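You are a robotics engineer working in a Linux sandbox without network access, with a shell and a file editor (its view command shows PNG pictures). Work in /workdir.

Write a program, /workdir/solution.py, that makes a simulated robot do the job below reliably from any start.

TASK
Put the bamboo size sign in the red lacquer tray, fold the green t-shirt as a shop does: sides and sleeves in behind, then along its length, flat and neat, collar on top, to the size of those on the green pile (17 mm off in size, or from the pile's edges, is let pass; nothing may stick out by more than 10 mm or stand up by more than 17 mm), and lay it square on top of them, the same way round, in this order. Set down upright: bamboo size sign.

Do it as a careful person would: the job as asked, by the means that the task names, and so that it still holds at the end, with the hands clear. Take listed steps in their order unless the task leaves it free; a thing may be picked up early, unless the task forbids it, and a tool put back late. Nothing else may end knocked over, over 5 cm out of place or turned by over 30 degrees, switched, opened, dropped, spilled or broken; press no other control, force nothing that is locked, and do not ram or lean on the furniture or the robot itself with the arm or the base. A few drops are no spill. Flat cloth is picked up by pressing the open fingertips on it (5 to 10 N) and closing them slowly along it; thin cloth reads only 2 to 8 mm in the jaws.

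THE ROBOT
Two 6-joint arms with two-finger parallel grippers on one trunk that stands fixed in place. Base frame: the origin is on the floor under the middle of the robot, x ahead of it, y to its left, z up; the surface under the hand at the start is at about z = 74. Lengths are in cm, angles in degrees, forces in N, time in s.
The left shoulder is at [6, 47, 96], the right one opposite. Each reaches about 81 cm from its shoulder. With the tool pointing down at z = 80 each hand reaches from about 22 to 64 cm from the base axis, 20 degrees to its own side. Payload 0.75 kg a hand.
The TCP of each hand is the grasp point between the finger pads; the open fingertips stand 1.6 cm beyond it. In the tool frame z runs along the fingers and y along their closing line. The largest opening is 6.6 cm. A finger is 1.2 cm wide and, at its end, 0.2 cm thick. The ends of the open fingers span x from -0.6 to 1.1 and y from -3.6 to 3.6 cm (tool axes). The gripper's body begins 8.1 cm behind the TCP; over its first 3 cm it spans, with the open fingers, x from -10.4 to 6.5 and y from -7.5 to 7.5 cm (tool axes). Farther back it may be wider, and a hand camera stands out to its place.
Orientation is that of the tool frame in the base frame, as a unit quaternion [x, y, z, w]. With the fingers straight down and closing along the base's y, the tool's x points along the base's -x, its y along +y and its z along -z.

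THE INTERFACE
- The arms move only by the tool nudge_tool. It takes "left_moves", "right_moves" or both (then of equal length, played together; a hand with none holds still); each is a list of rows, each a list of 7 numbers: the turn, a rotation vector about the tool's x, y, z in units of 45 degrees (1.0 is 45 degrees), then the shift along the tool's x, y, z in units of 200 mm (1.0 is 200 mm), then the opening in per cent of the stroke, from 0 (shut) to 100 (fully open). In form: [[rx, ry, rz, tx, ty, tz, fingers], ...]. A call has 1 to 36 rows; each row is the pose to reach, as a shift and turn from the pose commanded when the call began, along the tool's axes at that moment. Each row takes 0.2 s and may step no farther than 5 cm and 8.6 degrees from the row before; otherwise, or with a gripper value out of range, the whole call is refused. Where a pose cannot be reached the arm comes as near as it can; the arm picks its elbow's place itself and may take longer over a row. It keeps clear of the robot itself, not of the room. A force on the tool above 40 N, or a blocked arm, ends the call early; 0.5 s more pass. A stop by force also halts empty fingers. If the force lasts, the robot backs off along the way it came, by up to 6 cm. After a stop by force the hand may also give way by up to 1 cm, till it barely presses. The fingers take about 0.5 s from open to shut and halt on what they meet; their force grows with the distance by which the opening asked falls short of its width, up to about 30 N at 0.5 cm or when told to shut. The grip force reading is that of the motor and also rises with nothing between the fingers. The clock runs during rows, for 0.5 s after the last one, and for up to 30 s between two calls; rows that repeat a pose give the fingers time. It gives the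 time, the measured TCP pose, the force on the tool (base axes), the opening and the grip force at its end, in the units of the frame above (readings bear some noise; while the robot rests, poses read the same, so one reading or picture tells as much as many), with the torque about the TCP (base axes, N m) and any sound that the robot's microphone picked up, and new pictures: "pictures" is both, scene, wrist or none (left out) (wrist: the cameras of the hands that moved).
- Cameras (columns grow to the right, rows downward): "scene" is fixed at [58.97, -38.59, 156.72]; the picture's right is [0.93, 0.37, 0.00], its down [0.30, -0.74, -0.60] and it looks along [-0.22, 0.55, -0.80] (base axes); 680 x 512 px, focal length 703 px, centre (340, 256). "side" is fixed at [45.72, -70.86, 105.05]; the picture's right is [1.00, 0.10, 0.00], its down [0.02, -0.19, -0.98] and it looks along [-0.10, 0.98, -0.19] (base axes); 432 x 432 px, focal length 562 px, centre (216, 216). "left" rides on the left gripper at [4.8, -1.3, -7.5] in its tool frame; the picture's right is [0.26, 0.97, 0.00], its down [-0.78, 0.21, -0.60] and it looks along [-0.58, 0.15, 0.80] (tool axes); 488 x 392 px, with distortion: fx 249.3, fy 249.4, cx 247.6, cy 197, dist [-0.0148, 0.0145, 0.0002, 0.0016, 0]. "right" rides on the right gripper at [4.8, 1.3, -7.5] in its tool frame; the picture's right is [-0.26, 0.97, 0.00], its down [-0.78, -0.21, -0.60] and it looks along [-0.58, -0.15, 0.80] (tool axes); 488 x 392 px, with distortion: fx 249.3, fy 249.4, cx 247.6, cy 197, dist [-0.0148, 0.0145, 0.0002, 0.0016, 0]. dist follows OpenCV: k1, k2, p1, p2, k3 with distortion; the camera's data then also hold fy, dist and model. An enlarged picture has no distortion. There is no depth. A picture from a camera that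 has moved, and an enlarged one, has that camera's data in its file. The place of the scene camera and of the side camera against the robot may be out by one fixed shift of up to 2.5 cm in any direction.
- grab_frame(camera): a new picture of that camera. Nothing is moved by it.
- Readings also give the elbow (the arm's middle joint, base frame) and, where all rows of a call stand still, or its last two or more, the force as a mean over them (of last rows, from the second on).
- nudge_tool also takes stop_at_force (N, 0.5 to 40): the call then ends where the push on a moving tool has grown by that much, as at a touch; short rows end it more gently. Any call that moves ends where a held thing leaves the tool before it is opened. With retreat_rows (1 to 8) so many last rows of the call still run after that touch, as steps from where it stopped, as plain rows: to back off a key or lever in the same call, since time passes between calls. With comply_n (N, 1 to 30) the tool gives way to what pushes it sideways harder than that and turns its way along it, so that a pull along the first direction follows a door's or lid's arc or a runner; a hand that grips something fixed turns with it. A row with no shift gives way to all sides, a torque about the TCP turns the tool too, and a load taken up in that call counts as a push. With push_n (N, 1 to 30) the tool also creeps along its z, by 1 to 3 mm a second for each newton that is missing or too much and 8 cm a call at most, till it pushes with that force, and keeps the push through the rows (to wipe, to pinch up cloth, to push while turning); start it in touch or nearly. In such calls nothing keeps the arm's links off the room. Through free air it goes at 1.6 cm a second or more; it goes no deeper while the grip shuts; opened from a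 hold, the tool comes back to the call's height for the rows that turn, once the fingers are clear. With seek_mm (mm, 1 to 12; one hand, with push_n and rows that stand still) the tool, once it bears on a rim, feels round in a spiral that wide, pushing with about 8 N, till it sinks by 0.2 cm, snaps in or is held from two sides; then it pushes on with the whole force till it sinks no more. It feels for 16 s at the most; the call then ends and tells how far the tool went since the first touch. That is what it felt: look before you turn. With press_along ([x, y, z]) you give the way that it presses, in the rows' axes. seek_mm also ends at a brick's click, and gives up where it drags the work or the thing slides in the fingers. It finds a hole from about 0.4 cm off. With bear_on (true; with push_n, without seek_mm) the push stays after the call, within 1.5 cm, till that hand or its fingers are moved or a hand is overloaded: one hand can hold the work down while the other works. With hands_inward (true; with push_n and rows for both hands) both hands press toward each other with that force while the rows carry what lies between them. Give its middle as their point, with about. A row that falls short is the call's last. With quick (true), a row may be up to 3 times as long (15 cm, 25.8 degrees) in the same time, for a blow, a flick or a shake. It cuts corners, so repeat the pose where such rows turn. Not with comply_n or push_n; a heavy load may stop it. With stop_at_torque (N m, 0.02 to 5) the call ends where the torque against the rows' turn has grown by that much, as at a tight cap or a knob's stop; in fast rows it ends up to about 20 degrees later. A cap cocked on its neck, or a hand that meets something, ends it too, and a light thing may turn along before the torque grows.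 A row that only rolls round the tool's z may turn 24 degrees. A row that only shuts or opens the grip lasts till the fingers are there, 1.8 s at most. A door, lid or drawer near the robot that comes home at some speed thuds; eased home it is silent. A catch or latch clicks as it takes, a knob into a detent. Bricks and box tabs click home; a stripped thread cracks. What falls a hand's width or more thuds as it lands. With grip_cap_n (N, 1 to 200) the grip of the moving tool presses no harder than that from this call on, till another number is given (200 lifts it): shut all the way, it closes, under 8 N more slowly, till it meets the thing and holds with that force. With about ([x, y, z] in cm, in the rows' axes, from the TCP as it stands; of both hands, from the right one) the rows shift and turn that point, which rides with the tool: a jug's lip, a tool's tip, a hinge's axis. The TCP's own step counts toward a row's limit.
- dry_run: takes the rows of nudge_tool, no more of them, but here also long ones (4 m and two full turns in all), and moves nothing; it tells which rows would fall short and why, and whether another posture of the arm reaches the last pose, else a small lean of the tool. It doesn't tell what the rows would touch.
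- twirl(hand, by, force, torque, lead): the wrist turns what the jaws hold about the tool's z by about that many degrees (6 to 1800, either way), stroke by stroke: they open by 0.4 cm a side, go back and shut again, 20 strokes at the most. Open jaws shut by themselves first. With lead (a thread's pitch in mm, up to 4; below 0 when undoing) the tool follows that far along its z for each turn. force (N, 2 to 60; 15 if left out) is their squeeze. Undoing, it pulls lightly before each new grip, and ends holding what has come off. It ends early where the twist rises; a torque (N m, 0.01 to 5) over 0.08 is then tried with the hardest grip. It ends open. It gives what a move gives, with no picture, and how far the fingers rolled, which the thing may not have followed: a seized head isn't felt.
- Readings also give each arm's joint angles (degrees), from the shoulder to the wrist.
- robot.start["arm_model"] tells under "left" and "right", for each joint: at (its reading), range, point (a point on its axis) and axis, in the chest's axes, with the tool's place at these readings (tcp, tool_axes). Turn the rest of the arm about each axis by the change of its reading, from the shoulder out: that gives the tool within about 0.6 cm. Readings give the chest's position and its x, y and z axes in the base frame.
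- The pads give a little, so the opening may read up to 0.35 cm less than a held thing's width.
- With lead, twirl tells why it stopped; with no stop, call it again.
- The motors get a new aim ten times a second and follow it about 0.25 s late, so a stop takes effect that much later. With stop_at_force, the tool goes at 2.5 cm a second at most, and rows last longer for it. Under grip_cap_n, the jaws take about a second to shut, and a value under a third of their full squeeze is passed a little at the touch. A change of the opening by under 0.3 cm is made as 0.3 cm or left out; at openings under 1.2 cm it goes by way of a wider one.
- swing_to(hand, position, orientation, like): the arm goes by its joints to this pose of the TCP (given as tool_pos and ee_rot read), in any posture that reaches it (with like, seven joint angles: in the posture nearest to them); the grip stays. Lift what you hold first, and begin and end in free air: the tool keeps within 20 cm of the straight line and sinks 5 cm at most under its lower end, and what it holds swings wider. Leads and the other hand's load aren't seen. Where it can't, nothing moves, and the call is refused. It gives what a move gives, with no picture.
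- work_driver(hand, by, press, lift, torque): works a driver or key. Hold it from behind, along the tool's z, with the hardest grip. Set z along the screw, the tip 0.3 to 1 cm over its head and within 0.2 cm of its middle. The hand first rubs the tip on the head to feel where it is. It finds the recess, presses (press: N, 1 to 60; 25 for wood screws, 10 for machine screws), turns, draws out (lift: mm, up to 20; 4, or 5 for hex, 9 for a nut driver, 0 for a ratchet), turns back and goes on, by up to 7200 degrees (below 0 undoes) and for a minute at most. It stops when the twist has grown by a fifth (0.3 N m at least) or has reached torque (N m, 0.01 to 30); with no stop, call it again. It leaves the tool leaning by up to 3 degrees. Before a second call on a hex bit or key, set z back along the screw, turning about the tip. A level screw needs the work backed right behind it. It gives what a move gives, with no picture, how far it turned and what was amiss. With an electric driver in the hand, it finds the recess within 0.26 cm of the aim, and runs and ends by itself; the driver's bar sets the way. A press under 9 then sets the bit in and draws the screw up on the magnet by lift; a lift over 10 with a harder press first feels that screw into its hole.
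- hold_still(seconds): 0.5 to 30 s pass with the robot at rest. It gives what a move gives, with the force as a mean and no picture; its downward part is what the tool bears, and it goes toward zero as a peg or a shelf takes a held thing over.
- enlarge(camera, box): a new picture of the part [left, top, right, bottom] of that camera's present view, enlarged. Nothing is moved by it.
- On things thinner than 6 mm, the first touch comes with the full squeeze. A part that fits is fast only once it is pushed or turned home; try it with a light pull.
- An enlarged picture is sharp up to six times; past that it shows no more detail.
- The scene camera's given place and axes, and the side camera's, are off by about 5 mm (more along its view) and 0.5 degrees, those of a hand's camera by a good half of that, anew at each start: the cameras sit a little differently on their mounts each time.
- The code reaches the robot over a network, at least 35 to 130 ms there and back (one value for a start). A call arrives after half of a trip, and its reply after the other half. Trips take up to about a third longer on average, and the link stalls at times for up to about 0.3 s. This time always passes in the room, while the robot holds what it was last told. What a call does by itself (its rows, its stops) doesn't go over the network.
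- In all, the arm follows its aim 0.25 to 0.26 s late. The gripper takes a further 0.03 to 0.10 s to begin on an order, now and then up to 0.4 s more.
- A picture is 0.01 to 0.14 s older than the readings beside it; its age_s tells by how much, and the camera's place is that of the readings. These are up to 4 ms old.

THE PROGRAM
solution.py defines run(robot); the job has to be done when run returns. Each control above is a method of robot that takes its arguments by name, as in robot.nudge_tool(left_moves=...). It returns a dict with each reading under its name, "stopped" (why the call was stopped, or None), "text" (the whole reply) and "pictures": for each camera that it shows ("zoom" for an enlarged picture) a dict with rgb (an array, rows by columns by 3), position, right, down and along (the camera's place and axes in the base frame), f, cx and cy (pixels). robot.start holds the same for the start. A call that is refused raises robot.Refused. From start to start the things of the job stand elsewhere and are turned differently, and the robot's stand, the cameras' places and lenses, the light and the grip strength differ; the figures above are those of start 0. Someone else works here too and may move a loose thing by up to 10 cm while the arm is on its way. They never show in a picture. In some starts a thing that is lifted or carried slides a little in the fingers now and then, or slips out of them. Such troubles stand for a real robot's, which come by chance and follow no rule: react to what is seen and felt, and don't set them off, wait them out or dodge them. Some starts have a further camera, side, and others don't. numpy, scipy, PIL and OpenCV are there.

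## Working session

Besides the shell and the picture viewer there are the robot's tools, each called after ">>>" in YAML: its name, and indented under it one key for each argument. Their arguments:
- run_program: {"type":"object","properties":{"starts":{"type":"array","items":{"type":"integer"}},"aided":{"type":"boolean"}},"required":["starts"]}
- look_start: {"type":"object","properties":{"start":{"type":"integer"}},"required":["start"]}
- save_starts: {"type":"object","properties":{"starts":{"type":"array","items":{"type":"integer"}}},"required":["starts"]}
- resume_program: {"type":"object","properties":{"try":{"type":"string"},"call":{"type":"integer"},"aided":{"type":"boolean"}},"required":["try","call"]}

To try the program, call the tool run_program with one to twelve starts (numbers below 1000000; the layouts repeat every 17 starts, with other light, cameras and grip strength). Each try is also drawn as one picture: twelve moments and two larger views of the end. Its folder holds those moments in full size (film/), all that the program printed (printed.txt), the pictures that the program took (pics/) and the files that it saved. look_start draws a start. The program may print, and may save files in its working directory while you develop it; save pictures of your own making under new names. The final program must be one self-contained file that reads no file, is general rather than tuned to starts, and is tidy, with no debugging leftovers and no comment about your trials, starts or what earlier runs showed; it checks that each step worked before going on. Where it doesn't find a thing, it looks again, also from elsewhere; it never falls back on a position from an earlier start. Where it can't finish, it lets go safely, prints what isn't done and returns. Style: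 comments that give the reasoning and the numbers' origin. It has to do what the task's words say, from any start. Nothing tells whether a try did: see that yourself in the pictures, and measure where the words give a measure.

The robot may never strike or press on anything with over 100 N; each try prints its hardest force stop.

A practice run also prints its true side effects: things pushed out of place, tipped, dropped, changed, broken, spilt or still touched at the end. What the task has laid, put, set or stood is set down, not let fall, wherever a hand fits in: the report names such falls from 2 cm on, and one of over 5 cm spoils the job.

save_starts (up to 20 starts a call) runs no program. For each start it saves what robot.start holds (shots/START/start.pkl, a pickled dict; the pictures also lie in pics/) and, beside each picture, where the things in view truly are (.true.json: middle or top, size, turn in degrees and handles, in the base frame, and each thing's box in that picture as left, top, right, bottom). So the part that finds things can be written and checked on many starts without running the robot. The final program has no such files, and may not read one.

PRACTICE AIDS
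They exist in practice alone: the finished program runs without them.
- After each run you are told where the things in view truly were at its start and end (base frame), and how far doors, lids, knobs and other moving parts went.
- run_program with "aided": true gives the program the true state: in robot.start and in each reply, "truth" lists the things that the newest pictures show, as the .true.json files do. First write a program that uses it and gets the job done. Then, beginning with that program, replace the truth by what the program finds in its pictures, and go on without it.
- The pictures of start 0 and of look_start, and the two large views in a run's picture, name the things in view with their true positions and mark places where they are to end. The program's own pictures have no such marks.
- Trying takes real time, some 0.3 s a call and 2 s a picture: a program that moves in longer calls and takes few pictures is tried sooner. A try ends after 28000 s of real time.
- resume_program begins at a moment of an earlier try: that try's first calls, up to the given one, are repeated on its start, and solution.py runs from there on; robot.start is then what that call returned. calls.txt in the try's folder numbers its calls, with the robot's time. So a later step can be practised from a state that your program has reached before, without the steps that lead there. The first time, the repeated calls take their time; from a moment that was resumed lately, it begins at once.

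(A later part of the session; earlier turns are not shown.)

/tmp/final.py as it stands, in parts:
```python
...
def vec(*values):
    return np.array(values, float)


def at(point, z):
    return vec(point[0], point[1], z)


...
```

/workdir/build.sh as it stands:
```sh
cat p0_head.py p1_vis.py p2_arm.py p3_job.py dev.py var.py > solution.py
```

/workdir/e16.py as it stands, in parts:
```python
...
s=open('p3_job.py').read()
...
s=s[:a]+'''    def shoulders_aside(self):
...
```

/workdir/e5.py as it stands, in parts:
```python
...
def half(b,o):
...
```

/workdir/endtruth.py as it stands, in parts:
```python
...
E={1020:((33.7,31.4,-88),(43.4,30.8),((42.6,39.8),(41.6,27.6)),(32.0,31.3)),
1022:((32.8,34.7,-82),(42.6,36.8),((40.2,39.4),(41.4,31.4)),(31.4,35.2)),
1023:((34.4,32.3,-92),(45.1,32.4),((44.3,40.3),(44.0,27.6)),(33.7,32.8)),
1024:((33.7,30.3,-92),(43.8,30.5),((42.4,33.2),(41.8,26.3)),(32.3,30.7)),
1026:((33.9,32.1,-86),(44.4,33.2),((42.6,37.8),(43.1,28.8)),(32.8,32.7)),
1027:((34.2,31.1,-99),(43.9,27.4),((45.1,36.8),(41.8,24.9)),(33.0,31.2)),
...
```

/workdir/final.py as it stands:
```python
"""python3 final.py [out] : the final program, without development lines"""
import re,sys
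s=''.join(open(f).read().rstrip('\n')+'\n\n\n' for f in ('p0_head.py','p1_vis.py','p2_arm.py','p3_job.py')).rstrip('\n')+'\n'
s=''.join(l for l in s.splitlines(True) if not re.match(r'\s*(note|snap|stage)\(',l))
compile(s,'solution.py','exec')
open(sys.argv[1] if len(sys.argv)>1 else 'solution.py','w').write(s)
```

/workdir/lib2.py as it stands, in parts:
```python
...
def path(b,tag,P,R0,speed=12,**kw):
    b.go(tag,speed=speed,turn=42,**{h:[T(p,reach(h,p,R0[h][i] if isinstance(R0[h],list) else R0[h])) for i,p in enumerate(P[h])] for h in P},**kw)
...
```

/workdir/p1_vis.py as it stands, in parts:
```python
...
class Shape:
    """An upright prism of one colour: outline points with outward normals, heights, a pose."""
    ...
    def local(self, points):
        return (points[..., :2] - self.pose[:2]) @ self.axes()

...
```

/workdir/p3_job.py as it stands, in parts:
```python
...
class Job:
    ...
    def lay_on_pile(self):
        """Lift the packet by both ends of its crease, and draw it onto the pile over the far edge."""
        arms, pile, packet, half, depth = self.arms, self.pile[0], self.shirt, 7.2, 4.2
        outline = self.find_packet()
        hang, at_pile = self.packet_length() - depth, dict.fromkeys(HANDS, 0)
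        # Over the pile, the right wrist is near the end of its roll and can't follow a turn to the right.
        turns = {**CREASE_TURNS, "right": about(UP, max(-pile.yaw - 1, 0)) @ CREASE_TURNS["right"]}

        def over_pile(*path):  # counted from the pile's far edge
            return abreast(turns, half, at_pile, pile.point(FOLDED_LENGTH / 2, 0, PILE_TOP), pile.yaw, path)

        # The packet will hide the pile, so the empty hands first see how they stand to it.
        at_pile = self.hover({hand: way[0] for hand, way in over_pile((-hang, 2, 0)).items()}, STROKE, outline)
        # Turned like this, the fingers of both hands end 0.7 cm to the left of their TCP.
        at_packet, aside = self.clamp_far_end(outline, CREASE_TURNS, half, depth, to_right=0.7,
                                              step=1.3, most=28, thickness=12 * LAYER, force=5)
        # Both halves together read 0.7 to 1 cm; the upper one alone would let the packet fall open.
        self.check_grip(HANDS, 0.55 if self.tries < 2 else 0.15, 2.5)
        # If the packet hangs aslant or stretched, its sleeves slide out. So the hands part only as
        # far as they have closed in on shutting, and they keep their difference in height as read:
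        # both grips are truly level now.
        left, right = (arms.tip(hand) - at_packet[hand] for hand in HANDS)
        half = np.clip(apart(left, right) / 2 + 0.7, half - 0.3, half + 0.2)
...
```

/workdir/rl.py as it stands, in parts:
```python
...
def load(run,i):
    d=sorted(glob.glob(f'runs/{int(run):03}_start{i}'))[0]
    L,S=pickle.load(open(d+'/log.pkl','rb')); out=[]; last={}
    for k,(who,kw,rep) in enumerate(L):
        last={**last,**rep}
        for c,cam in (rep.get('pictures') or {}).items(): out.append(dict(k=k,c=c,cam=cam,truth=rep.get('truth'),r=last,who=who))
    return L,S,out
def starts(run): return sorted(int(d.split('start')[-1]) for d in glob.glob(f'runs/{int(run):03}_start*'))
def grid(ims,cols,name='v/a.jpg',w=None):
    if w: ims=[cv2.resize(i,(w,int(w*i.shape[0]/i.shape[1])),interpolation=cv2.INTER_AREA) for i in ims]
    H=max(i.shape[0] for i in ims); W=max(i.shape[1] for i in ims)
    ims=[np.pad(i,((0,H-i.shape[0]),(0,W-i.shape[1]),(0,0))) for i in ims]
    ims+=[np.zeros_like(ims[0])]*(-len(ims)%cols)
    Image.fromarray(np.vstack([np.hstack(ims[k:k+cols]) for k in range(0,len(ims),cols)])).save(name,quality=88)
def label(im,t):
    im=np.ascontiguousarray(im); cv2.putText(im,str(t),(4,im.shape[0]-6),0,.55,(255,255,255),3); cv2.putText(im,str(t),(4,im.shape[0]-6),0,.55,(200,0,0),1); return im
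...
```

```bash
cd /workdir && cat > t76.py <<'EOF'
from rl import *
import re
np.set_printoptions(suppress=True,linewidth=250,precision=1)
for run in map(int,sys.argv[1:]):
  for i in starts(run):
    L,S,P=load(run,i); K={s[0]:s[1] for s in S}; txt=open(f'runs/{run:03}_start{i}/log.txt').read()
    if 'check_pile' not in K or not P[0]['truth']: print(run,i,'no end'); continue
    def T(k,n='green t-shirt'): return [t for p in P if p['k']<=k for t in p['truth'] or [] if t['name']==n and (n[0]=='g' or t['centre'][2]>76)][-1]
    k=K.get('square_up',K['check_pile']); p=T(999,'folded green t-shirt'); fr=Shape('green',np.zeros((1,2)),0,[0],at(p['centre'],p['yaw']+90))
    print(run,i,re.findall(r'# aside (\S+)',txt),txt.count('MISSED'),[round(T(x)['top_z']-78.15,1) for x in (k,999)],fr.local(np.array(T(999)['corners'])).ravel(),fr.local(vec(*T(999)['neck'])))
EOF
python3 t76.py 24 25
```

```text
24 717 no end
24 720 ['3.05', '-0.44'] 0 [2.9, 3.0] [  9.9   9.5 -10.1   8.1 -10.7  -8.7  10.5  -8.1] [11.1 -0.2]
24 722 ['-0.77'] 2 [3.4, 3.3] [ -9.1   8.1 -10.4  -8.2  11.9  -7.9  11.2   8.3] [11.  -2.5]
24 918 ['-0.09'] 0 [2.9, 2.9] [  9.5   9.6 -11.    7.9 -11.8  -8.4   9.3  -9.3] [10.2 -0.4]
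24 920 ['-0.27'] 0 [3.4, 3.3] [  9.9   9.8 -10.8   7.8 -10.6  -8.5  10.4  -7.8] [10.7 -0.9]
24 922 ['0.54'] 1 [3.2, 3.2] [-10.5   8.1 -11.1  -8.6   9.5  -6.8   8.6  10. ] [9.5 0.4]
24 925 ['0.33'] 0 [3.8, 3.6] [-10.6   8.8 -11.7  -8.1   8.5  -8.8   9.2   9.1] [ 9.4 -0.8]
24 926 ['-0.84'] 0 [3.3, 3.3] [-9.9  7.6 -9.6 -8.3 11.7 -8.5 10.7  9. ] [11.6 -1.9]
24 928 ['0.13'] 0 [3.0, 3.0] [  8.2   9.8 -10.9   8.2 -11.5  -8.9   8.4  -8.8] [ 9.1 -0.1]
24 930 ['-0.69'] 0 [3.6, 3.5] [-10.6   7.8 -11.6  -8.2   9.1  -8.9   9.6   9.1] [10.1 -0.8]
24 932 ['0.81'] 0 [3.3, 3.3] [  9.    9.7 -10.4   8.5 -11.1  -8.4   9.6  -7.7] [10.2  1.1]
24 934 ['0.33'] 0 [3.4, 3.3] [ -9.3   8.7 -10.8  -8.    6.8 -10.3   9.6   9.2] [ 9.7 -0.6]
25 211 ['1.24', '0.4'] 0 [3.1, 3.2] [-11.3   8.9 -12.1  -8.6   8.4  -8.8   8.1   9.3] [9.  0.2]
25 411 ['-1.22', '0.14'] 0 [3.4, 3.5] [-10.6   8.8 -11.4  -8.1   9.8 -10.4  10.7   9.1] [11.3 -0.8]
25 517 ['0.71'] 0 [3.1, 3.0] [-11.8   8.5 -12.5  -8.9   9.4  -6.9   8.8   9.1] [9.4 0.1]
25 619 ['0.93'] 0 [3.0, 3.0] [-10.8   9.1 -11.5  -8.2   8.4  -9.7   9.4  10.9] [ 9.9 -0.6]
25 717 ['-0.88'] 0 [3.0, 3.0] [ 10.8   9.4 -10.    8.2 -10.   -8.9  10.2 -11.2] [11.5  0.4]
25 722 ['-1.56', '-0.57'] 0 [3.2, 3.3] [ 10.1   9.7 -10.    8.4 -10.2  -8.8   9.7  -9.4] [10.8 -0.8]
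25 724 ['0.48'] 0 [3.2, 3.1] [  8.7   8.6 -11.9   7.7 -11.6  -9.2   8.7  -8.3] [ 9.1 -0.2]
25 819 ['0.11'] 0 [3.5, 3.5] [  8.9   9.6 -11.3   7.5 -10.5  -9.3   9.4  -8.8] [10.2 -0.2]
25 823 ['0.45'] 0 [3.1, 3.1] [-10.8   8.6 -11.1  -8.6   7.4  -9.8   8.5   9.6] [ 9.6 -0.2]
25 922 ['-0.78'] 0 [3.3, 3.3] [-10.8   9.  -11.4  -8.4   9.6  -8.5   9.6   9.4] [10.1 -0.3]
25 925 ['-0.48'] 0 [3.4, 3.4] [-11.3   8.  -12.6  -8.4   7.4 -10.    9.2   8.8] [ 9.4 -1.2]
25 926 ['0.24'] 0 [3.1, 3.1] [  9.4   9.5 -10.3   7.6 -10.2  -9.3  10.6  -7.6] [10.5  0.5]
```

```bash
cd /workdir && cp p3_job.py old/p3_job_027.py && python3 - <<'EOF'
s=open('p3_job.py').read()
def r(a,b):
    global s
    assert s.count(a)==1,a
    s=s.replace(a,b)
r("self.shirt, 7.2, 4.2","self.shirt, 7.0, 4.2")
r("""        # Turned like this, the fingers of both hands end 0.7 cm to the left of their TCP.
""","""        # Turned like this, the fingers of both hands end 0.7 cm to the left of their TCP. The left
        # TCP has to stay 2 cm inside the packet's side, or its jaws get only the upper half.
""")
r("to_right=0.7,","to_right=0.95,")
open('p3_job.py','w').write(s)
EOF
sh build.sh; timeout 500 python3 mock.py q 0 1 2 3 4 5 6 7 8 9 10 11 12 13 14 15 16 | cut -c1-260| tail -20; python3 final.py; cp solution.py old/final_028.py; diff old/final_027.py solution.py; grep -n "hands" mock.py | head
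```

```text
0 sim time 185 {'move_sign l wall': 1.3, 'turn_strip l platform': 1.7, 'fold_in_half l table': 0.9, 'fold_in_half r table': 1.5, 'lay_on_pile hands': 1.4, 'lay_on_pile l jump': 1.7, 'lay_on_pile l pile': 1.0}
1 sim time 184 {'turn_strip l platform': 1.8, 'fold_in_half l table': 0.9, 'fold_in_half l pile': 1.4, 'fold_in_half r table': 1.5, 'lay_on_pile hands': 1.4, 'lay_on_pile l jump': 1.6, 'lay_on_pile l pile': 1.6}
2 sim time 186 {'turn_strip l platform': 1.8, 'fold_in_half l table': 0.9, 'fold_in_half r table': 1.5, 'lay_on_pile hands': 1.4, 'lay_on_pile l jump': 1.4, 'lay_on_pile l pile': 1.4}
3 sim time 186 {'turn_strip l platform': 1.8, 'fold_in_half l table': 0.9, 'fold_in_half r table': 1.5, 'lay_on_pile hands': 1.3, 'lay_on_pile l jump': 1.2, 'lay_on_pile l pile': 1.4}
4 sim time 186 {'turn_strip l platform': 1.8, 'fold_in_half l table': 0.7, 'fold_in_half r table': 1.5, 'lay_on_pile hands': 1.4, 'lay_on_pile l jump': 1.6, 'lay_on_pile l pile': 0.9}
5 sim time 186 {'fold_in_half l table': 0.9, 'fold_in_half r table': 1.5, 'lay_on_pile hands': 1.3, 'lay_on_pile l jump': 1.4, 'lay_on_pile l pile': 1.4}
6 sim time 185 {'fold_in_half l table': 0.9, 'fold_in_half r table': 1.5, 'lay_on_pile hands': 1.3, 'lay_on_pile l jump': 1.4, 'lay_on_pile l pile': 1.4}
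7 sim time 186 {'fold_in_half l table': 0.9, 'fold_in_half r table': 1.5, 'lay_on_pile hands': 1.3, 'lay_on_pile l jump': 1.1, 'lay_on_pile l pile': 1.4}
8 sim time 186 {'turn_shirt l platform': 1.1, 'turn_shirt r platform': 1.3, 'turn_strip l platform': 1.7, 'fold_in_half l table': 0.9, 'fold_in_half r table': 1.5, 'fetch_pile l platform': 1.7, 'lay_on_pile hands': 1.3, 'lay_on_pile l jump': 1.2, 'lay_on_pile 
9 sim time 185 {'fold_in_half l table': 0.9, 'fold_in_half l pile': 1.6, 'fold_in_half r table': 1.5, 'lay_on_pile hands': 1.3, 'lay_on_pile l jump': 1.4, 'lay_on_pile l pile': 1.4}
10 sim time 185 {'fold_in_half l table': 0.9, 'fold_in_half l pile': 0.5, 'fold_in_half r table': 1.5, 'lay_on_pile hands': 1.4, 'lay_on_pile l jump': 1.7, 'lay_on_pile l pile': 0.6}
11 sim time 184 {'turn_strip l platform': 1.8, 'fold_in_half l table': 0.7, 'fold_in_half r table': 1.5, 'lay_on_pile hands': 1.3, 'lay_on_pile l jump': 1.0, 'lay_on_pile l pile': 1.4}
12 sim time 185 {'fold_in_half l table': 0.9, 'fold_in_half l pile': -0.2, 'fold_in_half r table': 1.5, 'lay_on_pile hands': 1.3, 'lay_on_pile l jump': 1.7, 'lay_on_pile l pile': 0.5}
13 sim time 185 {'fold_in_half l table': 0.9, 'fold_in_half r table': 1.5, 'lay_on_pile hands': 1.3, 'lay_on_pile l jump': 1.7, 'lay_on_pile l pile': 1.1}
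14 sim time 185 {'turn_strip l platform': 1.8, 'fold_in_half l table': 0.7, 'fold_in_half l pile': 1.5, 'fold_in_half r table': 1.5, 'fold_in_half r platform': 1.8, 'lay_on_pile hands': 1.3, 'lay_on_pile l jump': 1.6, 'lay_on_pile l pile': 1.5}
15 sim time 184 {'fold_in_half l table': 0.9, 'fold_in_half l pile': 1.5, 'fold_in_half r table': 1.5, 'lay_on_pile hands': 1.3, 'lay_on_pile l jump': 1.5, 'lay_on_pile l pile': 1.1}
16 sim time 186 {'fold_in_half l table': 0.9, 'fold_in_half l pile': -0.2, 'fold_in_half r table': 1.5, 'lay_on_pile hands': 1.4, 'lay_on_pile l pile': 0.6}
1190c1190
<         arms, pile, packet, half, depth = self.arms, self.pile[0], self.shirt, 7.2, 4.2
---
>         arms, pile, packet, half, depth = self.arms, self.pile[0], self.shirt, 7.0, 4.2
1201,1202c1201,1203
<         # Turned like this, the fingers of both hands end 0.7 cm to the left of their TCP.
<         at_packet, aside = self.clamp_far_end(outline, CREASE_TURNS, half, depth, to_right=0.7,
---
>         # Turned like this, the fingers of both hands end 0.7 cm to the left of their TCP. The left
>         # TCP has to stay 2 cm inside the packet's side, or its jaws get only the upper half.
>         at_packet, aside = self.clamp_far_end(outline, CREASE_TURNS, half, depth, to_right=0.95,
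23:    def check(s,hands):
25:        s.low('hands',cKDTree(B['left']).query(B['right'])[0].min()-1)
26:        for h in hands:
```

>>> run_program:
  starts: [1224,1226,1227,1228,1229,1231,1232,1234,1236,1237,1238,1240]

```text
start 1224: the program ran to its end; ended at 188 s after 143 calls; force stops 0; side effects: none; picture: runs/028_start1224/film.png
truly, at the start (base frame, cm): bamboo size sign middle [33.2, 31.3, 80.9], turned -83.0 degrees; red lacquer tray top [64.4, 30.9, 74.5], turned -81.0 degrees; green t-shirt middle [44.7, -6.5, 74.2], its own corners (two of the hem, then the upper outer ends) [[21.9, 10.6, 74.2], [21.2, -22.7, 74.2], [55.7, -32.0, 74.3], [56.7, 18.5, 74.3]], the middle of its top edge [65.0, -6.9, 74.2], 100% lying open; folded green t-shirt middle [33.5, 31.7, 77.1], turned -87.0 degrees; folded green t-shirt middle [34.7, 31.1, 75.0], turned -90.0 degrees; tea towel middle [37.4, 58.1, 75.4], its own corners [[40.0, 56.5, 74.1], [45.5, 52.7, 74.1], [32.6, 50.9, 74.1], [26.9, 67.8, 74.7]], 37% lying open; lacquer tray middle [64.4, 30.9, 74.6], turned -81.0 degrees
truly, at the end (base frame, cm): bamboo size sign middle [64.7, 30.8, 77.2], turned -70.0 degrees; red lacquer tray top [64.4, 30.9, 74.5], turned -81.0 degrees; green t-shirt middle [31.9, 31.3, 79.3], its own corners (two of the hem, then the upper outer ends) [[41.9, 35.7, 79.2], [41.0, 27.1, 79.0], [36.7, 37.0, 79.3], [36.9, 24.7, 80.2]], the middle of its top edge [43.1, 32.4, 78.3], 26% lying open; folded green t-shirt middle [33.6, 31.4, 77.1], turned -89.0 degrees; folded green t-shirt middle [35.1, 31.6, 75.0], turned -89.0 degrees

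start 1226: the program ran to its end; ended at 189 s after 143 calls; force stops 0; side effects: none; picture: runs/028_start1226/film.png
truly, at the start (base frame, cm): bamboo size sign middle [33.1, 32.9, 80.9], turned -81.0 degrees; red lacquer tray top [63.3, 33.7, 74.5], turned -67.0 degrees; green t-shirt middle [47.5, -6.2, 74.2], its own corners (two of the hem, then the upper outer ends) [[24.6, 10.7, 74.2], [24.2, -22.6, 74.2], [58.7, -31.6, 74.3], [59.2, 18.9, 74.2]], the middle of its top edge [67.8, -6.5, 74.2], 100% lying open; folded green t-shirt middle [33.4, 33.3, 77.1], turned -85.0 degrees; folded green t-shirt middle [34.8, 32.9, 75.0], turned -87.0 degrees; tea towel middle [37.4, 58.1, 75.4], its own corners [[40.0, 56.5, 74.1], [45.5, 52.7, 74.1], [32.6, 50.9, 74.1], [26.9, 67.8, 74.7]], 37% lying open; lacquer tray middle [63.3, 33.7, 74.6], turned -67.0 degrees
truly, at the end (base frame, cm): bamboo size sign middle [63.8, 33.8, 77.2], turned -66.0 degrees; red lacquer tray top [63.3, 33.7, 74.5], turned -67.0 degrees; green t-shirt middle [31.5, 35.0, 79.4], its own corners (two of the hem, then the upper outer ends) [[41.1, 38.6, 78.7], [41.5, 33.1, 79.0], [32.5, 41.5, 79.3], [38.1, 30.7, 80.3]], the middle of its top edge [42.6, 37.1, 78.3], 27% lying open; folded green t-shirt middle [32.7, 34.6, 77.1], turned -82.0 degrees; folded green t-shirt middle [34.3, 35.2, 75.0], turned -84.0 degrees

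start 1227: the program ran to its end; ended at 187 s after 143 calls; force stops 0; side effects: none; picture: runs/028_start1227/film.png
truly, at the start (base frame, cm): bamboo size sign middle [33.2, 32.7, 80.9], turned -82.0 degrees; red lacquer tray top [57.6, 32.3, 74.5], turned -81.0 degrees; green t-shirt middle [47.0, -6.0, 74.2], its own corners (two of the hem, then the upper outer ends) [[25.9, 13.2, 74.2], [22.1, -19.9, 74.2], [55.6, -32.3, 74.3], [61.2, 17.8, 74.3]], the middle of its top edge [67.2, -8.2, 74.2], 100% lying open; folded green t-shirt middle [33.5, 33.0, 77.1], turned -86.0 degrees; folded green t-shirt middle [34.8, 32.5, 75.0], turned -89.0 degrees; tea towel middle [37.4, 58.1, 75.4], its own corners [[40.0, 56.5, 74.1], [45.5, 52.7, 74.1], [32.6, 50.9, 74.1], [26.9, 67.8, 74.7]], 37% lying open; lacquer tray middle [57.6, 32.3, 74.6], turned -81.0 degrees
truly, at the end (base frame, cm): bamboo size sign middle [57.6, 32.1, 77.2], turned -85.0 degrees; red lacquer tray top [57.6, 32.3, 74.5], turned -81.0 degrees; green t-shirt middle [33.6, 32.6, 79.3], its own corners (two of the hem, then the upper outer ends) [[43.3, 33.5, 78.8], [43.3, 25.3, 78.9], [36.1, 37.5, 79.1], [38.1, 27.2, 79.7]], the middle of its top edge [45.2, 32.9, 78.3], 27% lying open; folded green t-shirt middle [34.5, 32.3, 77.1], turned -92.0 degrees; folded green t-shirt middle [35.7, 32.0, 75.0], turned -93.0 degrees

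start 1228: the program ran to its end; ended at 117 s after 102 calls; force stops 0; side effects: none; picture: runs/028_start1228/film.png
truly, at the start (base frame, cm): bamboo size sign middle [33.1, 30.3, 80.9], turned -85.0 degrees; red lacquer tray top [62.0, 31.5, 74.5], turned -59.0 degrees; green t-shirt middle [47.4, -6.9, 74.2], its own corners (two of the hem, then the upper outer ends) [[26.2, 12.2, 74.2], [22.6, -20.9, 74.2], [56.1, -33.2, 74.3], [61.3, 16.9, 74.2]], the middle of its top edge [67.6, -9.1, 74.2], 100% lying open; folded green t-shirt middle [33.4, 30.6, 77.1], turned -89.0 degrees; folded green t-shirt middle [34.5, 29.9, 75.0], turned -91.0 degrees; tea towel middle [37.4, 58.1, 75.4], its own corners [[40.0, 56.5, 74.1], [45.5, 52.7, 74.1], [32.6, 50.9, 74.1], [26.9, 67.8, 74.7]], 37% lying open; lacquer tray middle [62.0, 31.5, 74.6], turned -59.0 degrees
truly, at the end (base frame, cm): bamboo size sign middle [62.0, 31.8, 77.2], turned -58.0 degrees; red lacquer tray top [62.0, 31.5, 74.5], turned -59.0 degrees; green t-shirt middle [52.1, -5.6, 74.5], its own corners (two of the hem, then the upper outer ends) [[55.8, -27.7, 74.7], [42.2, -29.2, 74.2], [34.4, 5.7, 74.3], [47.5, 7.0, 74.6]], the middle of its top edge [53.8, 14.2, 74.2], 72% lying open; folded green t-shirt middle [33.4, 30.6, 77.1], turned -89.0 degrees; folded green t-shirt middle [34.5, 29.9, 75.0], turned -91.0 degrees
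Trying again: the jaws haven't got it.
Trying again: the jaws haven't got it.
Trying again: the jaws haven't got it.
Not done: fold the t-shirt, lay the t-shirt square on the pile; the jaws haven't got it.

start 1229: the program ran to its end; ended at 204 s after 146 calls; force stops 1, the hardest at 40 N; side effects: none; picture: runs/028_start1229/film.png
truly, at the start (base frame, cm): bamboo size sign middle [32.7, 32.5, 80.9], turned -82.0 degrees; red lacquer tray top [59.1, 37.2, 74.5], turned -91.0 degrees; green t-shirt middle [48.6, -7.7, 74.2], its own corners (two of the hem, then the upper outer ends) [[27.1, 11.1, 74.2], [24.0, -22.1, 74.2], [57.7, -33.8, 74.3], [62.4, 16.4, 74.3]], the middle of its top edge [68.8, -9.5, 74.2], 100% lying open; folded green t-shirt middle [33.0, 32.9, 77.1], turned -86.0 degrees; folded green t-shirt middle [34.4, 32.4, 75.0], turned -88.0 degrees; lacquer tray middle [59.1, 37.2, 74.6], turned -91.0 degrees; tea towel middle [37.4, 58.1, 75.4], its own corners [[40.0, 56.5, 74.1], [45.5, 52.7, 74.1], [32.6, 50.9, 74.1], [26.9, 67.8, 74.7]], 37% lying open
truly, at the end (base frame, cm): bamboo size sign middle [59.4, 37.4, 77.2], turned -92.0 degrees; red lacquer tray top [59.1, 37.2, 74.5], turned -91.0 degrees; green t-shirt middle [32.2, 32.2, 79.4], its own corners (two of the hem, then the upper outer ends) [[43.0, 37.7, 79.2], [41.1, 26.0, 79.3], [34.3, 37.3, 79.1], [37.8, 27.4, 81.0]], the middle of its top edge [43.4, 32.4, 78.5], 27% lying open; folded green t-shirt middle [33.4, 32.6, 77.1], turned -88.0 degrees; folded green t-shirt middle [35.0, 32.9, 75.0], turned -88.0 degrees
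Trying again: a hand has met something.

start 1231: the program ran to its end; ended at 208 s after 153 calls; force stops 0; side effects: none; picture: runs/028_start1231/film.png
truly, at the start (base frame, cm): bamboo size sign middle [33.0, 31.4, 80.9], turned -90.0 degrees; red lacquer tray top [62.0, 36.7, 74.5], turned -90.0 degrees; green t-shirt middle [45.7, -7.1, 74.2], its own corners (two of the hem, then the upper outer ends) [[25.3, 12.9, 74.2], [20.3, -20.0, 74.2], [53.2, -33.8, 74.3], [60.9, 16.1, 74.3]], the middle of its top edge [65.8, -10.2, 74.2], 100% lying open; folded green t-shirt middle [33.3, 31.7, 77.1], turned -94.0 degrees; folded green t-shirt middle [34.3, 30.4, 75.0], turned -97.0 degrees; lacquer tray middle [62.0, 36.7, 74.6], turned -90.0 degrees; tea towel middle [37.4, 58.1, 75.4], its own corners [[40.0, 56.5, 74.1], [45.5, 52.7, 74.1], [32.6, 50.9, 74.1], [26.9, 67.8, 74.7]], 37% lying open
truly, at the end (base frame, cm): bamboo size sign middle [62.1, 36.8, 77.2], turned -83.0 degrees; red lacquer tray top [62.0, 36.7, 74.5], turned -90.0 degrees; green t-shirt middle [32.4, 31.3, 79.4], its own corners (two of the hem, then the upper outer ends) [[44.7, 33.2, 79.4], [39.8, 22.9, 79.4], [36.8, 35.1, 79.1], [36.9, 25.7, 80.0]], the middle of its top edge [43.1, 29.3, 78.9], 27% lying open; folded green t-shirt middle [34.1, 31.0, 77.1], turned -99.0 degrees; folded green t-shirt middle [35.1, 29.9, 75.0], turned -101.0 degrees

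start 1232: the program ran to its end; ended at 205 s after 143 calls; force stops 0; side effects: none; picture: runs/028_start1232/film.png
truly, at the start (base frame, cm): bamboo size sign middle [28.7, 32.2, 80.9], turned -86.0 degrees; red lacquer tray top [55.6, 29.4, 74.5], turned -85.0 degrees; green t-shirt middle [41.5, -6.7, 74.2], its own corners (two of the hem, then the upper outer ends) [[18.7, 10.4, 74.2], [18.0, -22.9, 74.2], [52.5, -32.2, 74.3], [53.5, 18.3, 74.3]], the middle of its top edge [61.8, -7.1, 74.2], 100% lying open; folded green t-shirt middle [29.1, 32.6, 77.1], turned -90.0 degrees; folded green t-shirt middle [30.1, 31.7, 75.0], turned -92.0 degrees; tea towel middle [32.4, 58.1, 75.4], its own corners [[35.0, 56.5, 74.1], [40.5, 52.7, 74.1], [27.6, 50.9, 74.1], [21.9, 67.8, 74.7]], 37% lying open; lacquer tray middle [55.6, 29.4, 74.6], turned -85.0 degrees
truly, at the end (base frame, cm): bamboo size sign middle [56.1, 29.5, 77.2], turned -83.0 degrees; red lacquer tray top [55.6, 29.4, 74.5], turned -85.0 degrees; green t-shirt middle [29.5, 32.5, 79.3], its own corners (two of the hem, then the upper outer ends) [[39.6, 35.8, 78.7], [40.7, 28.6, 78.7], [29.9, 39.5, 79.1], [36.4, 28.0, 79.9]], the middle of its top edge [40.4, 32.5, 78.7], 26% lying open; folded green t-shirt middle [30.4, 32.1, 77.1], turned -90.0 degrees; folded green t-shirt middle [31.5, 32.2, 75.0], turned -90.0 degrees

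start 1234: the program ran to its end; ended at 211 s after 153 calls; force stops 0; side effects: none; picture: runs/028_start1234/film.png
truly, at the start (base frame, cm): bamboo size sign middle [37.9, 29.6, 80.9], turned -79.0 degrees; red lacquer tray top [62.3, 30.3, 74.5], turned -81.0 degrees; green t-shirt middle [51.0, -12.2, 74.2], its own corners (two of the hem, then the upper outer ends) [[30.7, 7.8, 74.2], [25.6, -25.1, 74.2], [58.4, -38.8, 74.2], [66.2, 11.0, 74.3]], the middle of its top edge [71.1, -15.3, 74.2], 100% lying open; folded green t-shirt middle [38.1, 29.9, 77.1], turned -83.0 degrees; folded green t-shirt middle [39.5, 29.7, 75.0], turned -86.0 degrees
truly, at the end (base frame, cm): bamboo size sign middle [62.3, 30.5, 77.2], turned -82.0 degrees; red lacquer tray top [62.3, 30.3, 74.5], turned -81.0 degrees; green t-shirt middle [36.0, 29.3, 79.4], its own corners (two of the hem, then the upper outer ends) [[46.4, 33.9, 78.6], [46.8, 25.0, 78.8], [38.3, 35.0, 79.0], [41.1, 24.9, 79.7]], the middle of its top edge [46.8, 29.4, 78.3], 26% lying open; folded green t-shirt middle [37.1, 29.1, 77.1], turned -84.0 degrees; folded green t-shirt middle [39.0, 29.8, 75.0], turned -84.0 degrees

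start 1236: the program ran to its end; ended at 207 s after 144 calls; force stops 0; side effects: none; picture: runs/028_start1236/film.png
truly, at the start (base frame, cm): bamboo size sign middle [38.3, 30.3, 80.9], turned -87.0 degrees; red lacquer tray top [60.5, 34.6, 74.5], turned -98.0 degrees; green t-shirt middle [49.4, -10.7, 74.2], its own corners (two of the hem, then the upper outer ends) [[27.4, 7.4, 74.2], [25.2, -25.8, 74.2], [59.2, -36.7, 74.3], [62.5, 13.7, 74.3]], the middle of its top edge [69.7, -12.1, 74.2], 100% lying open; folded green t-shirt middle [38.7, 30.6, 77.1], turned -91.0 degrees; folded green t-shirt middle [39.7, 29.7, 75.0], turned -93.0 degrees; tea towel middle [42.4, 53.1, 75.4], its own corners [[45.0, 51.5, 74.1], [50.5, 47.7, 74.1], [37.6, 45.9, 74.1], [31.9, 62.8, 74.7]], 37% lying open; lacquer tray middle [60.5, 34.6, 74.6], turned -98.0 degrees
truly, at the end (base frame, cm): bamboo size sign middle [61.0, 34.3, 77.2], turned -95.0 degrees; red lacquer tray top [60.5, 34.6, 74.5], turned -98.0 degrees; green t-shirt middle [36.5, 29.3, 79.3], its own corners (two of the hem, then the upper outer ends) [[46.1, 33.8, 79.3], [45.5, 25.8, 79.1], [40.9, 34.8, 79.5], [41.7, 24.5, 79.7]], the middle of its top edge [48.2, 29.1, 78.3], 28% lying open; folded green t-shirt middle [38.0, 29.6, 77.1], turned -89.0 degrees; folded green t-shirt middle [39.3, 29.5, 75.0], turned -91.0 degrees

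start 1237: the program ran to its end; ended at 223 s after 180 calls; force stops 0; side effects: none; picture: runs/028_start1237/film.png
truly, at the start (base frame, cm): bamboo size sign middle [32.9, 30.7, 80.9], turned -86.0 degrees; red lacquer tray top [61.2, 27.8, 74.5], turned -90.0 degrees; green t-shirt middle [49.2, -12.3, 74.2], its own corners (two of the hem, then the upper outer ends) [[27.4, 6.1, 74.2], [24.9, -27.1, 74.2], [58.7, -38.3, 74.3], [62.5, 12.0, 74.2]], the middle of its top edge [69.4, -13.8, 74.2], 100% lying open; folded green t-shirt middle [33.2, 31.0, 77.1], turned -90.0 degrees; folded green t-shirt middle [34.3, 30.2, 75.0], turned -93.0 degrees; tea towel middle [37.4, 53.1, 75.4], its own corners [[40.0, 51.5, 74.1], [45.5, 47.7, 74.1], [32.6, 45.9, 74.1], [26.9, 62.8, 74.7]], 37% lying open; lacquer tray middle [61.2, 27.8, 74.6], turned -90.0 degrees
truly, at the end (base frame, cm): bamboo size sign middle [61.6, 27.5, 77.2], turned -88.0 degrees; red lacquer tray top [61.2, 27.8, 74.5], turned -90.0 degrees; green t-shirt middle [32.3, 29.4, 79.2], its own corners (two of the hem, then the upper outer ends) [[41.8, 34.6, 78.6], [42.8, 20.9, 79.6], [40.2, 29.2, 78.8], [36.8, 24.5, 79.4]], the middle of its top edge [43.3, 28.5, 78.3], 29% lying open; folded green t-shirt middle [33.5, 29.8, 77.1], turned -89.0 degrees; folded green t-shirt middle [34.6, 29.4, 75.0], turned -92.0 degrees
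Trying again: the jaws haven't got it.
Trying again: the jaws haven't got it.

start 1238: the program ran to its end; ended at 190 s after 144 calls; force stops 0; side effects: none; picture: runs/028_start1238/film.png
truly, at the start (base frame, cm): bamboo size sign middle [32.4, 29.8, 80.9], turned -86.0 degrees; red lacquer tray top [60.6, 32.0, 74.5], turned -56.0 degrees; green t-shirt middle [45.6, -6.8, 74.2], its own corners (two of the hem, then the upper outer ends) [[25.0, 12.9, 74.2], [20.4, -20.0, 74.2], [53.5, -33.4, 74.3], [60.5, 16.6, 74.3]], the middle of its top edge [65.7, -9.6, 74.2], 100% lying open; folded green t-shirt middle [32.7, 30.1, 77.1], turned -89.0 degrees; folded green t-shirt middle [33.8, 29.3, 75.0], turned -92.0 degrees; lacquer tray middle [60.6, 32.0, 74.6], turned -56.0 degrees; tea towel middle [37.4, 58.1, 75.4], its own corners [[40.0, 56.5, 74.1], [45.5, 52.7, 74.1], [32.6, 50.9, 74.1], [26.9, 67.8, 74.7]], 37% lying open
truly, at the end (base frame, cm): bamboo size sign middle [61.1, 31.3, 77.2], turned -57.0 degrees; red lacquer tray top [60.6, 32.0, 74.5], turned -56.0 degrees; green t-shirt middle [31.4, 29.6, 79.3], its own corners (two of the hem, then the upper outer ends) [[42.6, 32.5, 78.6], [41.2, 24.8, 79.2], [34.1, 34.4, 79.1], [37.5, 24.7, 79.7]], the middle of its top edge [42.5, 30.2, 79.2], 26% lying open; folded green t-shirt middle [33.1, 29.5, 77.1], turned -91.0 degrees; folded green t-shirt middle [34.4, 29.5, 75.0], turned -91.0 degrees

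start 1240: the program ran to its end; ended at 209 s after 153 calls; force stops 0; side effects: none; picture: runs/028_start1240/film.png
truly, at the start (base frame, cm): bamboo size sign middle [38.4, 31.2, 80.9], turned -90.0 degrees; red lacquer tray top [65.3, 29.7, 74.5], turned -93.0 degrees; green t-shirt middle [50.4, -12.1, 74.2], its own corners (two of the hem, then the upper outer ends) [[29.4, 7.2, 74.2], [25.5, -25.9, 74.2], [58.8, -38.5, 74.3], [64.7, 11.6, 74.3]], the middle of its top edge [70.6, -14.4, 74.2], 100% lying open; folded green t-shirt middle [38.7, 31.5, 77.1], turned -94.0 degrees; folded green t-shirt middle [39.7, 30.2, 75.0], turned -96.0 degrees
truly, at the end (base frame, cm): bamboo size sign middle [65.1, 29.8, 77.2], turned -76.0 degrees; red lacquer tray top [65.3, 29.7, 74.5], turned -93.0 degrees; green t-shirt middle [36.5, 31.3, 79.4], its own corners (two of the hem, then the upper outer ends) [[47.0, 32.1, 78.7], [45.2, 26.5, 78.9], [41.0, 35.7, 79.2], [40.3, 25.9, 79.6]], the middle of its top edge [48.0, 32.0, 78.4], 27% lying open; folded green t-shirt middle [38.8, 31.3, 77.1], turned -96.0 degrees; folded green t-shirt middle [40.1, 30.6, 75.0], turned -97.0 degrees
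```

```bash
cd /workdir && cat >> endtruth.py <<'EOF'
E.update({
1224:((33.6,31.4,-89),(43.1,32.4),((41.9,35.7),(41.0,27.1)),(31.9,31.3)),
1226:((32.7,34.6,-82),(42.6,37.1),((41.1,38.6),(41.5,33.1)),(31.5,35.0)),
1227:((34.5,32.3,-92),(45.2,32.9),((43.3,33.5),(43.3,25.3)),(33.6,32.6)),
1229:((33.4,32.6,-88),(43.4,32.4),((43.0,37.7),(41.1,26.0)),(32.2,32.2)),
1231:((34.1,31.0,-99),(43.1,29.3),((44.7,33.2),(39.8,22.9)),(32.4,31.3)),
1232:((30.4,32.1,-90),(40.4,32.5),((39.6,35.8),(40.7,28.6)),(29.5,32.5)),
1234:((37.1,29.1,-84),(46.8,29.4),((46.4,33.9),(46.8,25.0)),(36.0,29.3)),
1236:((38.0,29.6,-89),(48.2,29.1),((46.1,33.8),(45.5,25.8)),(36.5,29.3)),
1237:((33.5,29.8,-89),(43.3,28.5),((41.8,34.6),(42.8,20.9)),(32.3,29.4)),
1238:((33.1,29.5,-91),(42.5,30.2),((42.6,32.5),(41.2,24.8)),(31.4,29.6)),
1240:((38.8,31.3,-96),(48.0,32.0),((47.0,32.1),(45.2,26.5)),(36.5,31.3)),
})
EOF
S=14 python3 endf.py 28 4 left 1224 1226 1227 1229 1231 1232 1234 1236 1237 1238 1240; for i in 1228 1229 1237; do ls runs/028_start$i/pics | grep left.png | cut -c1-3| tr '\n' ' '; echo; done; ls runs/028_start1226/pics | grep left.png | cut -c1-3| tr '\n' ' '
```

```text
1224 neck [9.5 0.8] hem [8.4 4.2] [ 7.3 -4.4] mid [-1.7 -0.1] outline along [-12.2  10.6] across [-9.  10.1]
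1226 neck [10.2  1.1] hem [8.9 2.8] [ 8.5 -2.7] mid [-1.1  0.6] outline along [-11.4  11.2] across [-8.5 10.3]
1227 neck [10.7  1. ] hem [8.8 1.5] [ 9.  -6.7] mid [-0.9  0.3] outline along [-11.4  11.9] across [-9.4 10. ]
1229 neck [10.  -0.5] hem [9.8 4.8] [ 7.5 -6.9] mid [-1.2 -0.4] outline along [-11.8  11.2] across [-9.6  9.5]
1231 neck [ 9.2 -0.3] hem [10.1  3.8] [ 6.9 -7.1] mid [-1.7  0. ] outline along [-12.4  10.6] across [-9.9  9.8]
1232 neck [10.   0.4] hem [9.2 3.7] [10.3 -3.5] mid [-0.9  0.4] outline along [-8.7 11.1] across [-9.3 10.5]
1234 neck [ 9.7 -0.7] hem [9.8 3.8] [ 9.2 -5.1] mid [-1.1  0.3] outline along [-11.2  11.1] across [-9.5  9.8]
1236 neck [10.2 -0.7] hem [8.2 4.1] [ 7.4 -3.9] mid [-1.5 -0.3] outline along [-12.2  10.9] across [-9.7  9.5]
1237 neck [ 9.8 -1.5] hem [8.4 4.7] [ 9.1 -9.1] mid [-1.2 -0.4] outline along [-12.   10.8] across [-10.7  11. ]
1238 neck [9.4 0.9] hem [9.4 3.2] [ 8.2 -4.6] mid [-1.7  0.1] outline along [-11.9  10.8] across [-9.1 10.4]
1240 neck [9.1 1.7] hem [8.1 1.7] [ 6.9 -4.1] mid [-2.3 -0.2] outline along [-12.4   9.9] across [-9.5 10.3]
000 002 006 013 022 027 035 040 056 061 071 076 086 091 101 106 116 
000 002 006 013 022 027 035 040 056 061 075 080 089 094 104 116 126 131 135 157 166 
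000 002 006 013 022 027 035 040 056 061 075 080 088 093 103 115 124 129 133 144 149 153 164 169 173 194 203 
000 002 006 013 022 027 035 040 056 061 075 080 088 093 103 114 124 129 133 155 164 
```

View /workdir/v/a.jpg

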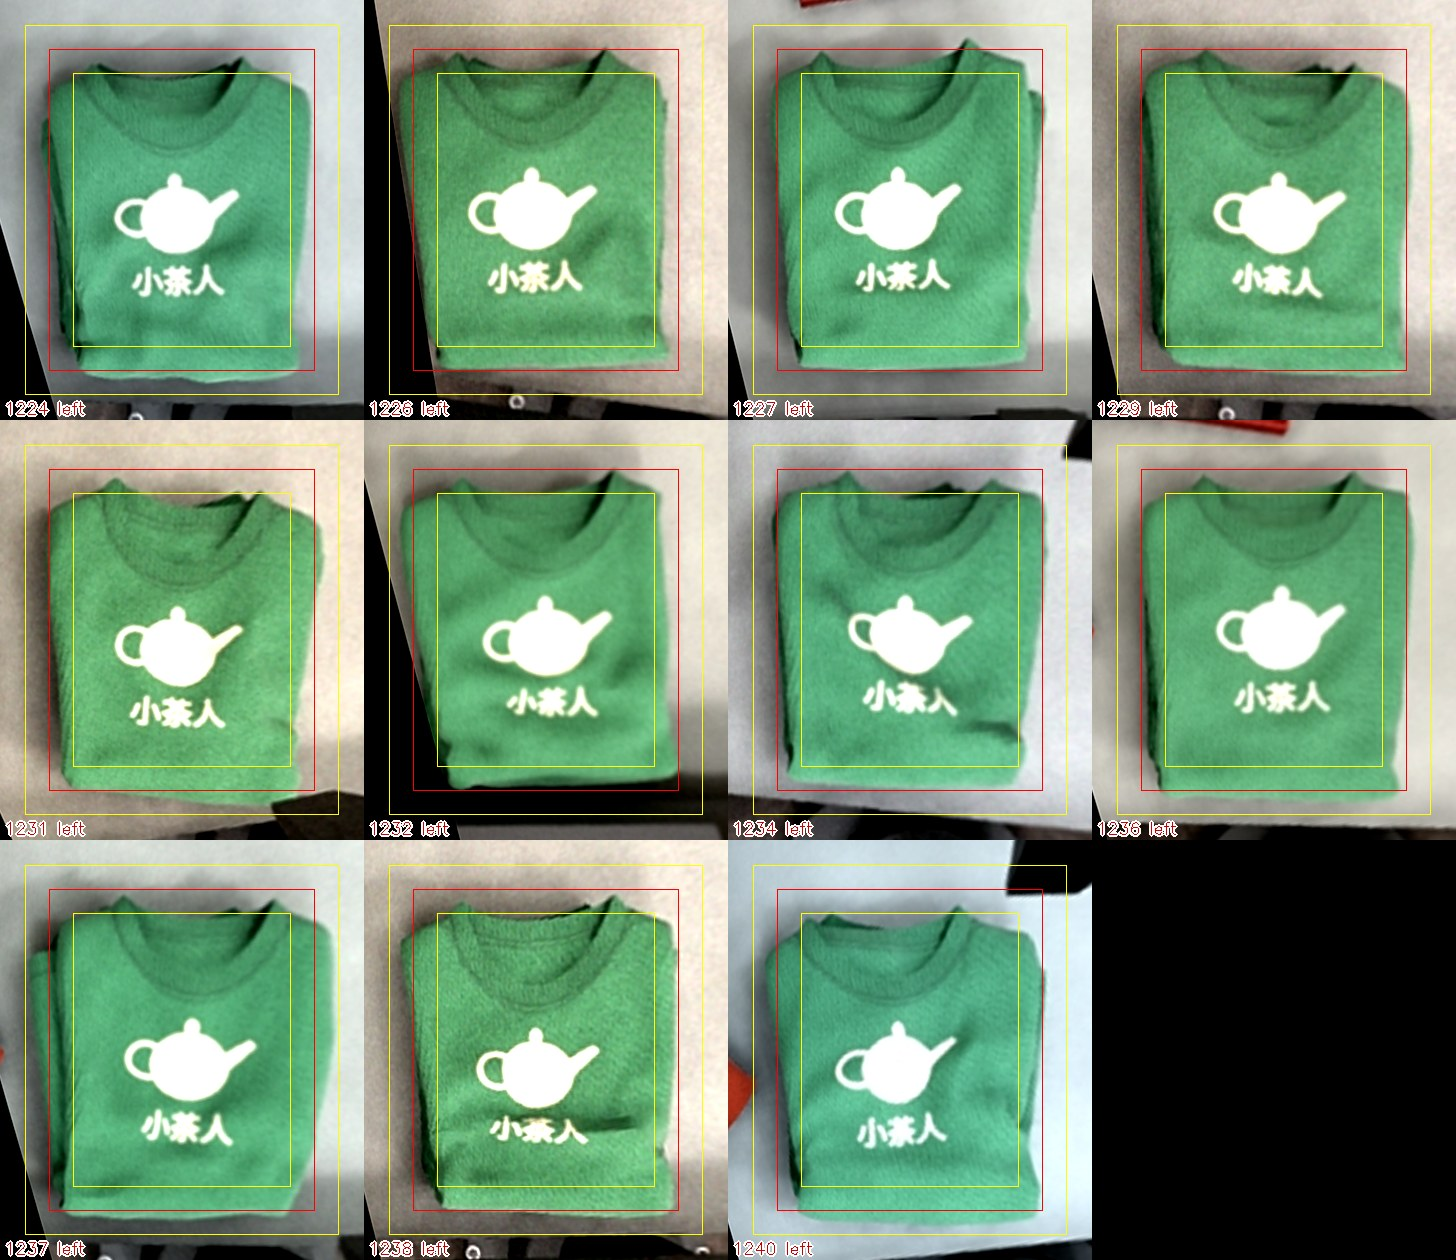

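```bash
cd /workdir && cat > t74.py <<'EOF'
from rl import *
import json
ims=[]
for spec in sys.argv[3:]:
    i,names=spec.split(':')
    for n in names.split(','):
        f=glob.glob(f'runs/{sys.argv[1]}_start{i}/pics/{int(n):03}_*.png')[0]
        im=np.array(Image.open(f).convert('RGB')); im=cv2.resize(im,(488,392)); g=np.percentile(im[...,1],60); im=np.clip((im-.1*g)*150/(.9*g),0,255).astype(np.uint8)
        ims.append(label(im,f'{i} {os.path.basename(f)[:-4]}'))
grid(ims,int(sys.argv[2]))
EOF
python3 t74.py 028 3 1228:61,62,73,76,77,88,106,107,118 1226:61,62,58; paste <(sed -n 98,146p runs/028_start1229/calls.txt) <(sed -n 96,146p runs/028_start1226/calls.txt) <(sed -n 48,80p runs/028_start1228/calls.txt) <(sed -n 48,80p runs/028_start1226/calls.txt) | cut -c1-200
```

```text
98 135.3 s nudge_tool	96 123.8 s nudge_tool	48 60.9 s grab_frame	48 60.9 s grab_frame
99 136.3 s swing_to	97 126.8 s nudge_tool	49 61.0 s grab_frame	49 61.0 s grab_frame
100 136.4 s grab_frame	98 126.9 s grab_frame	50 61.0 s grab_frame	50 61.0 s grab_frame
101 136.5 s grab_frame	99 126.9 s grab_frame	51 62.9 s nudge_tool	51 63.0 s nudge_tool
102 136.7 s grab_frame	100 127.0 s grab_frame	52 64.3 s nudge_tool	52 64.3 s nudge_tool
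103 138.2 s nudge_tool	101 128.5 s nudge_tool	53 64.3 s grab_frame	53 64.4 s grab_frame
104 139.7 s nudge_tool	102 129.9 s nudge_tool	54 64.4 s grab_frame	54 64.5 s grab_frame
105 143.7 s nudge_tool	103 134.0 s nudge_tool	55 66.8 s nudge_tool	55 66.9 s nudge_tool
106 144.5 s nudge_tool	104 135.4 s nudge_tool	56 68.6 s nudge_tool	56 69.2 s nudge_tool
107 145.9 s nudge_tool	105 137.2 s nudge_tool	57 69.3 s nudge_tool	57 70.1 s nudge_tool
108 148.0 s nudge_tool	106 137.2 s grab_frame	58 71.2 s nudge_tool	58 73.1 s nudge_tool
109 148.1 s grab_frame	107 137.3 s grab_frame	59 72.5 s nudge_tool	59 74.5 s nudge_tool
110 148.2 s grab_frame	108 137.4 s grab_frame	60 74.7 s nudge_tool	60 75.5 s nudge_tool
111 148.3 s grab_frame	109 139.7 s nudge_tool	61 74.8 s grab_frame	61 76.4 s nudge_tool
112 150.7 s nudge_tool	110 141.1 s nudge_tool	62 74.8 s grab_frame	62 77.7 s nudge_tool
113 152.1 s nudge_tool	111 141.1 s grab_frame	63 74.9 s grab_frame	63 80.3 s nudge_tool
114 152.2 s grab_frame	112 141.2 s grab_frame	64 77.0 s nudge_tool	64 80.3 s grab_frame
115 152.4 s grab_frame	113 142.9 s nudge_tool	65 78.3 s nudge_tool	65 80.4 s grab_frame
116 154.2 s nudge_tool	114 144.3 s nudge_tool	66 78.4 s grab_frame	66 80.5 s grab_frame
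117 155.6 s nudge_tool	115 144.3 s grab_frame	67 78.4 s grab_frame	67 82.7 s nudge_tool
118 155.7 s grab_frame	116 144.4 s grab_frame	68 80.8 s nudge_tool	68 84.1 s nudge_tool
119 155.9 s grab_frame	117 147.0 s nudge_tool	69 82.6 s nudge_tool	69 84.1 s grab_frame
120 158.6 s nudge_tool	118 148.8 s nudge_tool	70 83.4 s nudge_tool	70 84.2 s grab_frame
121 160.9 s nudge_tool	119 149.6 s nudge_tool	71 85.2 s nudge_tool	71 86.4 s nudge_tool
122 161.8 s nudge_tool	120 156.6 s nudge_tool	72 86.5 s nudge_tool	72 92.2 s nudge_tool
123 169.1 s nudge_tool	121 157.5 s nudge_tool	73 88.8 s nudge_tool	73 93.2 s nudge_tool
124 170.2 s nudge_tool	122 161.0 s nudge_tool	74 88.8 s grab_frame	74 95.8 s nudge_tool
125 173.6 s nudge_tool	123 162.2 s nudge_tool	75 88.9 s grab_frame	75 95.8 s grab_frame
126 174.9 s nudge_tool	124 164.1 s nudge_tool	76 88.9 s grab_frame	76 95.9 s grab_frame
127 177.0 s nudge_tool	125 165.0 s nudge_tool	77 90.8 s nudge_tool	77 95.9 s grab_frame
128 178.9 s nudge_tool	126 166.0 s nudge_tool	78 92.2 s nudge_tool	78 98.5 s nudge_tool
129 180.0 s nudge_tool	127 167.2 s nudge_tool	79 92.3 s grab_frame	79 99.9 s nudge_tool
130 181.2 s nudge_tool	128 168.3 s nudge_tool	80 92.3 s grab_frame	80 100.0 s grab_frame
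131 182.5 s nudge_tool	129 170.5 s nudge_tool		
132 185.0 s nudge_tool	130 172.1 s nudge_tool		
133 186.6 s nudge_tool	131 173.2 s nudge_tool		
134 187.8 s nudge_tool	132 175.8 s nudge_tool		
135 190.4 s nudge_tool	133 175.9 s grab_frame		
136 190.5 s grab_frame	134 175.9 s grab_frame		
137 190.7 s grab_frame	135 176.1 s grab_frame		
138 190.8 s grab_frame	136 178.7 s nudge_tool		
139 193.4 s nudge_tool	137 180.0 s nudge_tool		
140 194.9 s nudge_tool	138 184.0 s nudge_tool		
141 198.9 s nudge_tool	139 185.4 s nudge_tool		
142 200.3 s nudge_tool	140 188.3 s nudge_tool		
143 203.3 s nudge_tool	141 188.4 s grab_frame		
144 203.5 s grab_frame	142 188.5 s grab_frame		
145 203.6 s grab_frame	143 188.5 s grab_frame		
146 203.7 s grab_frame			
```

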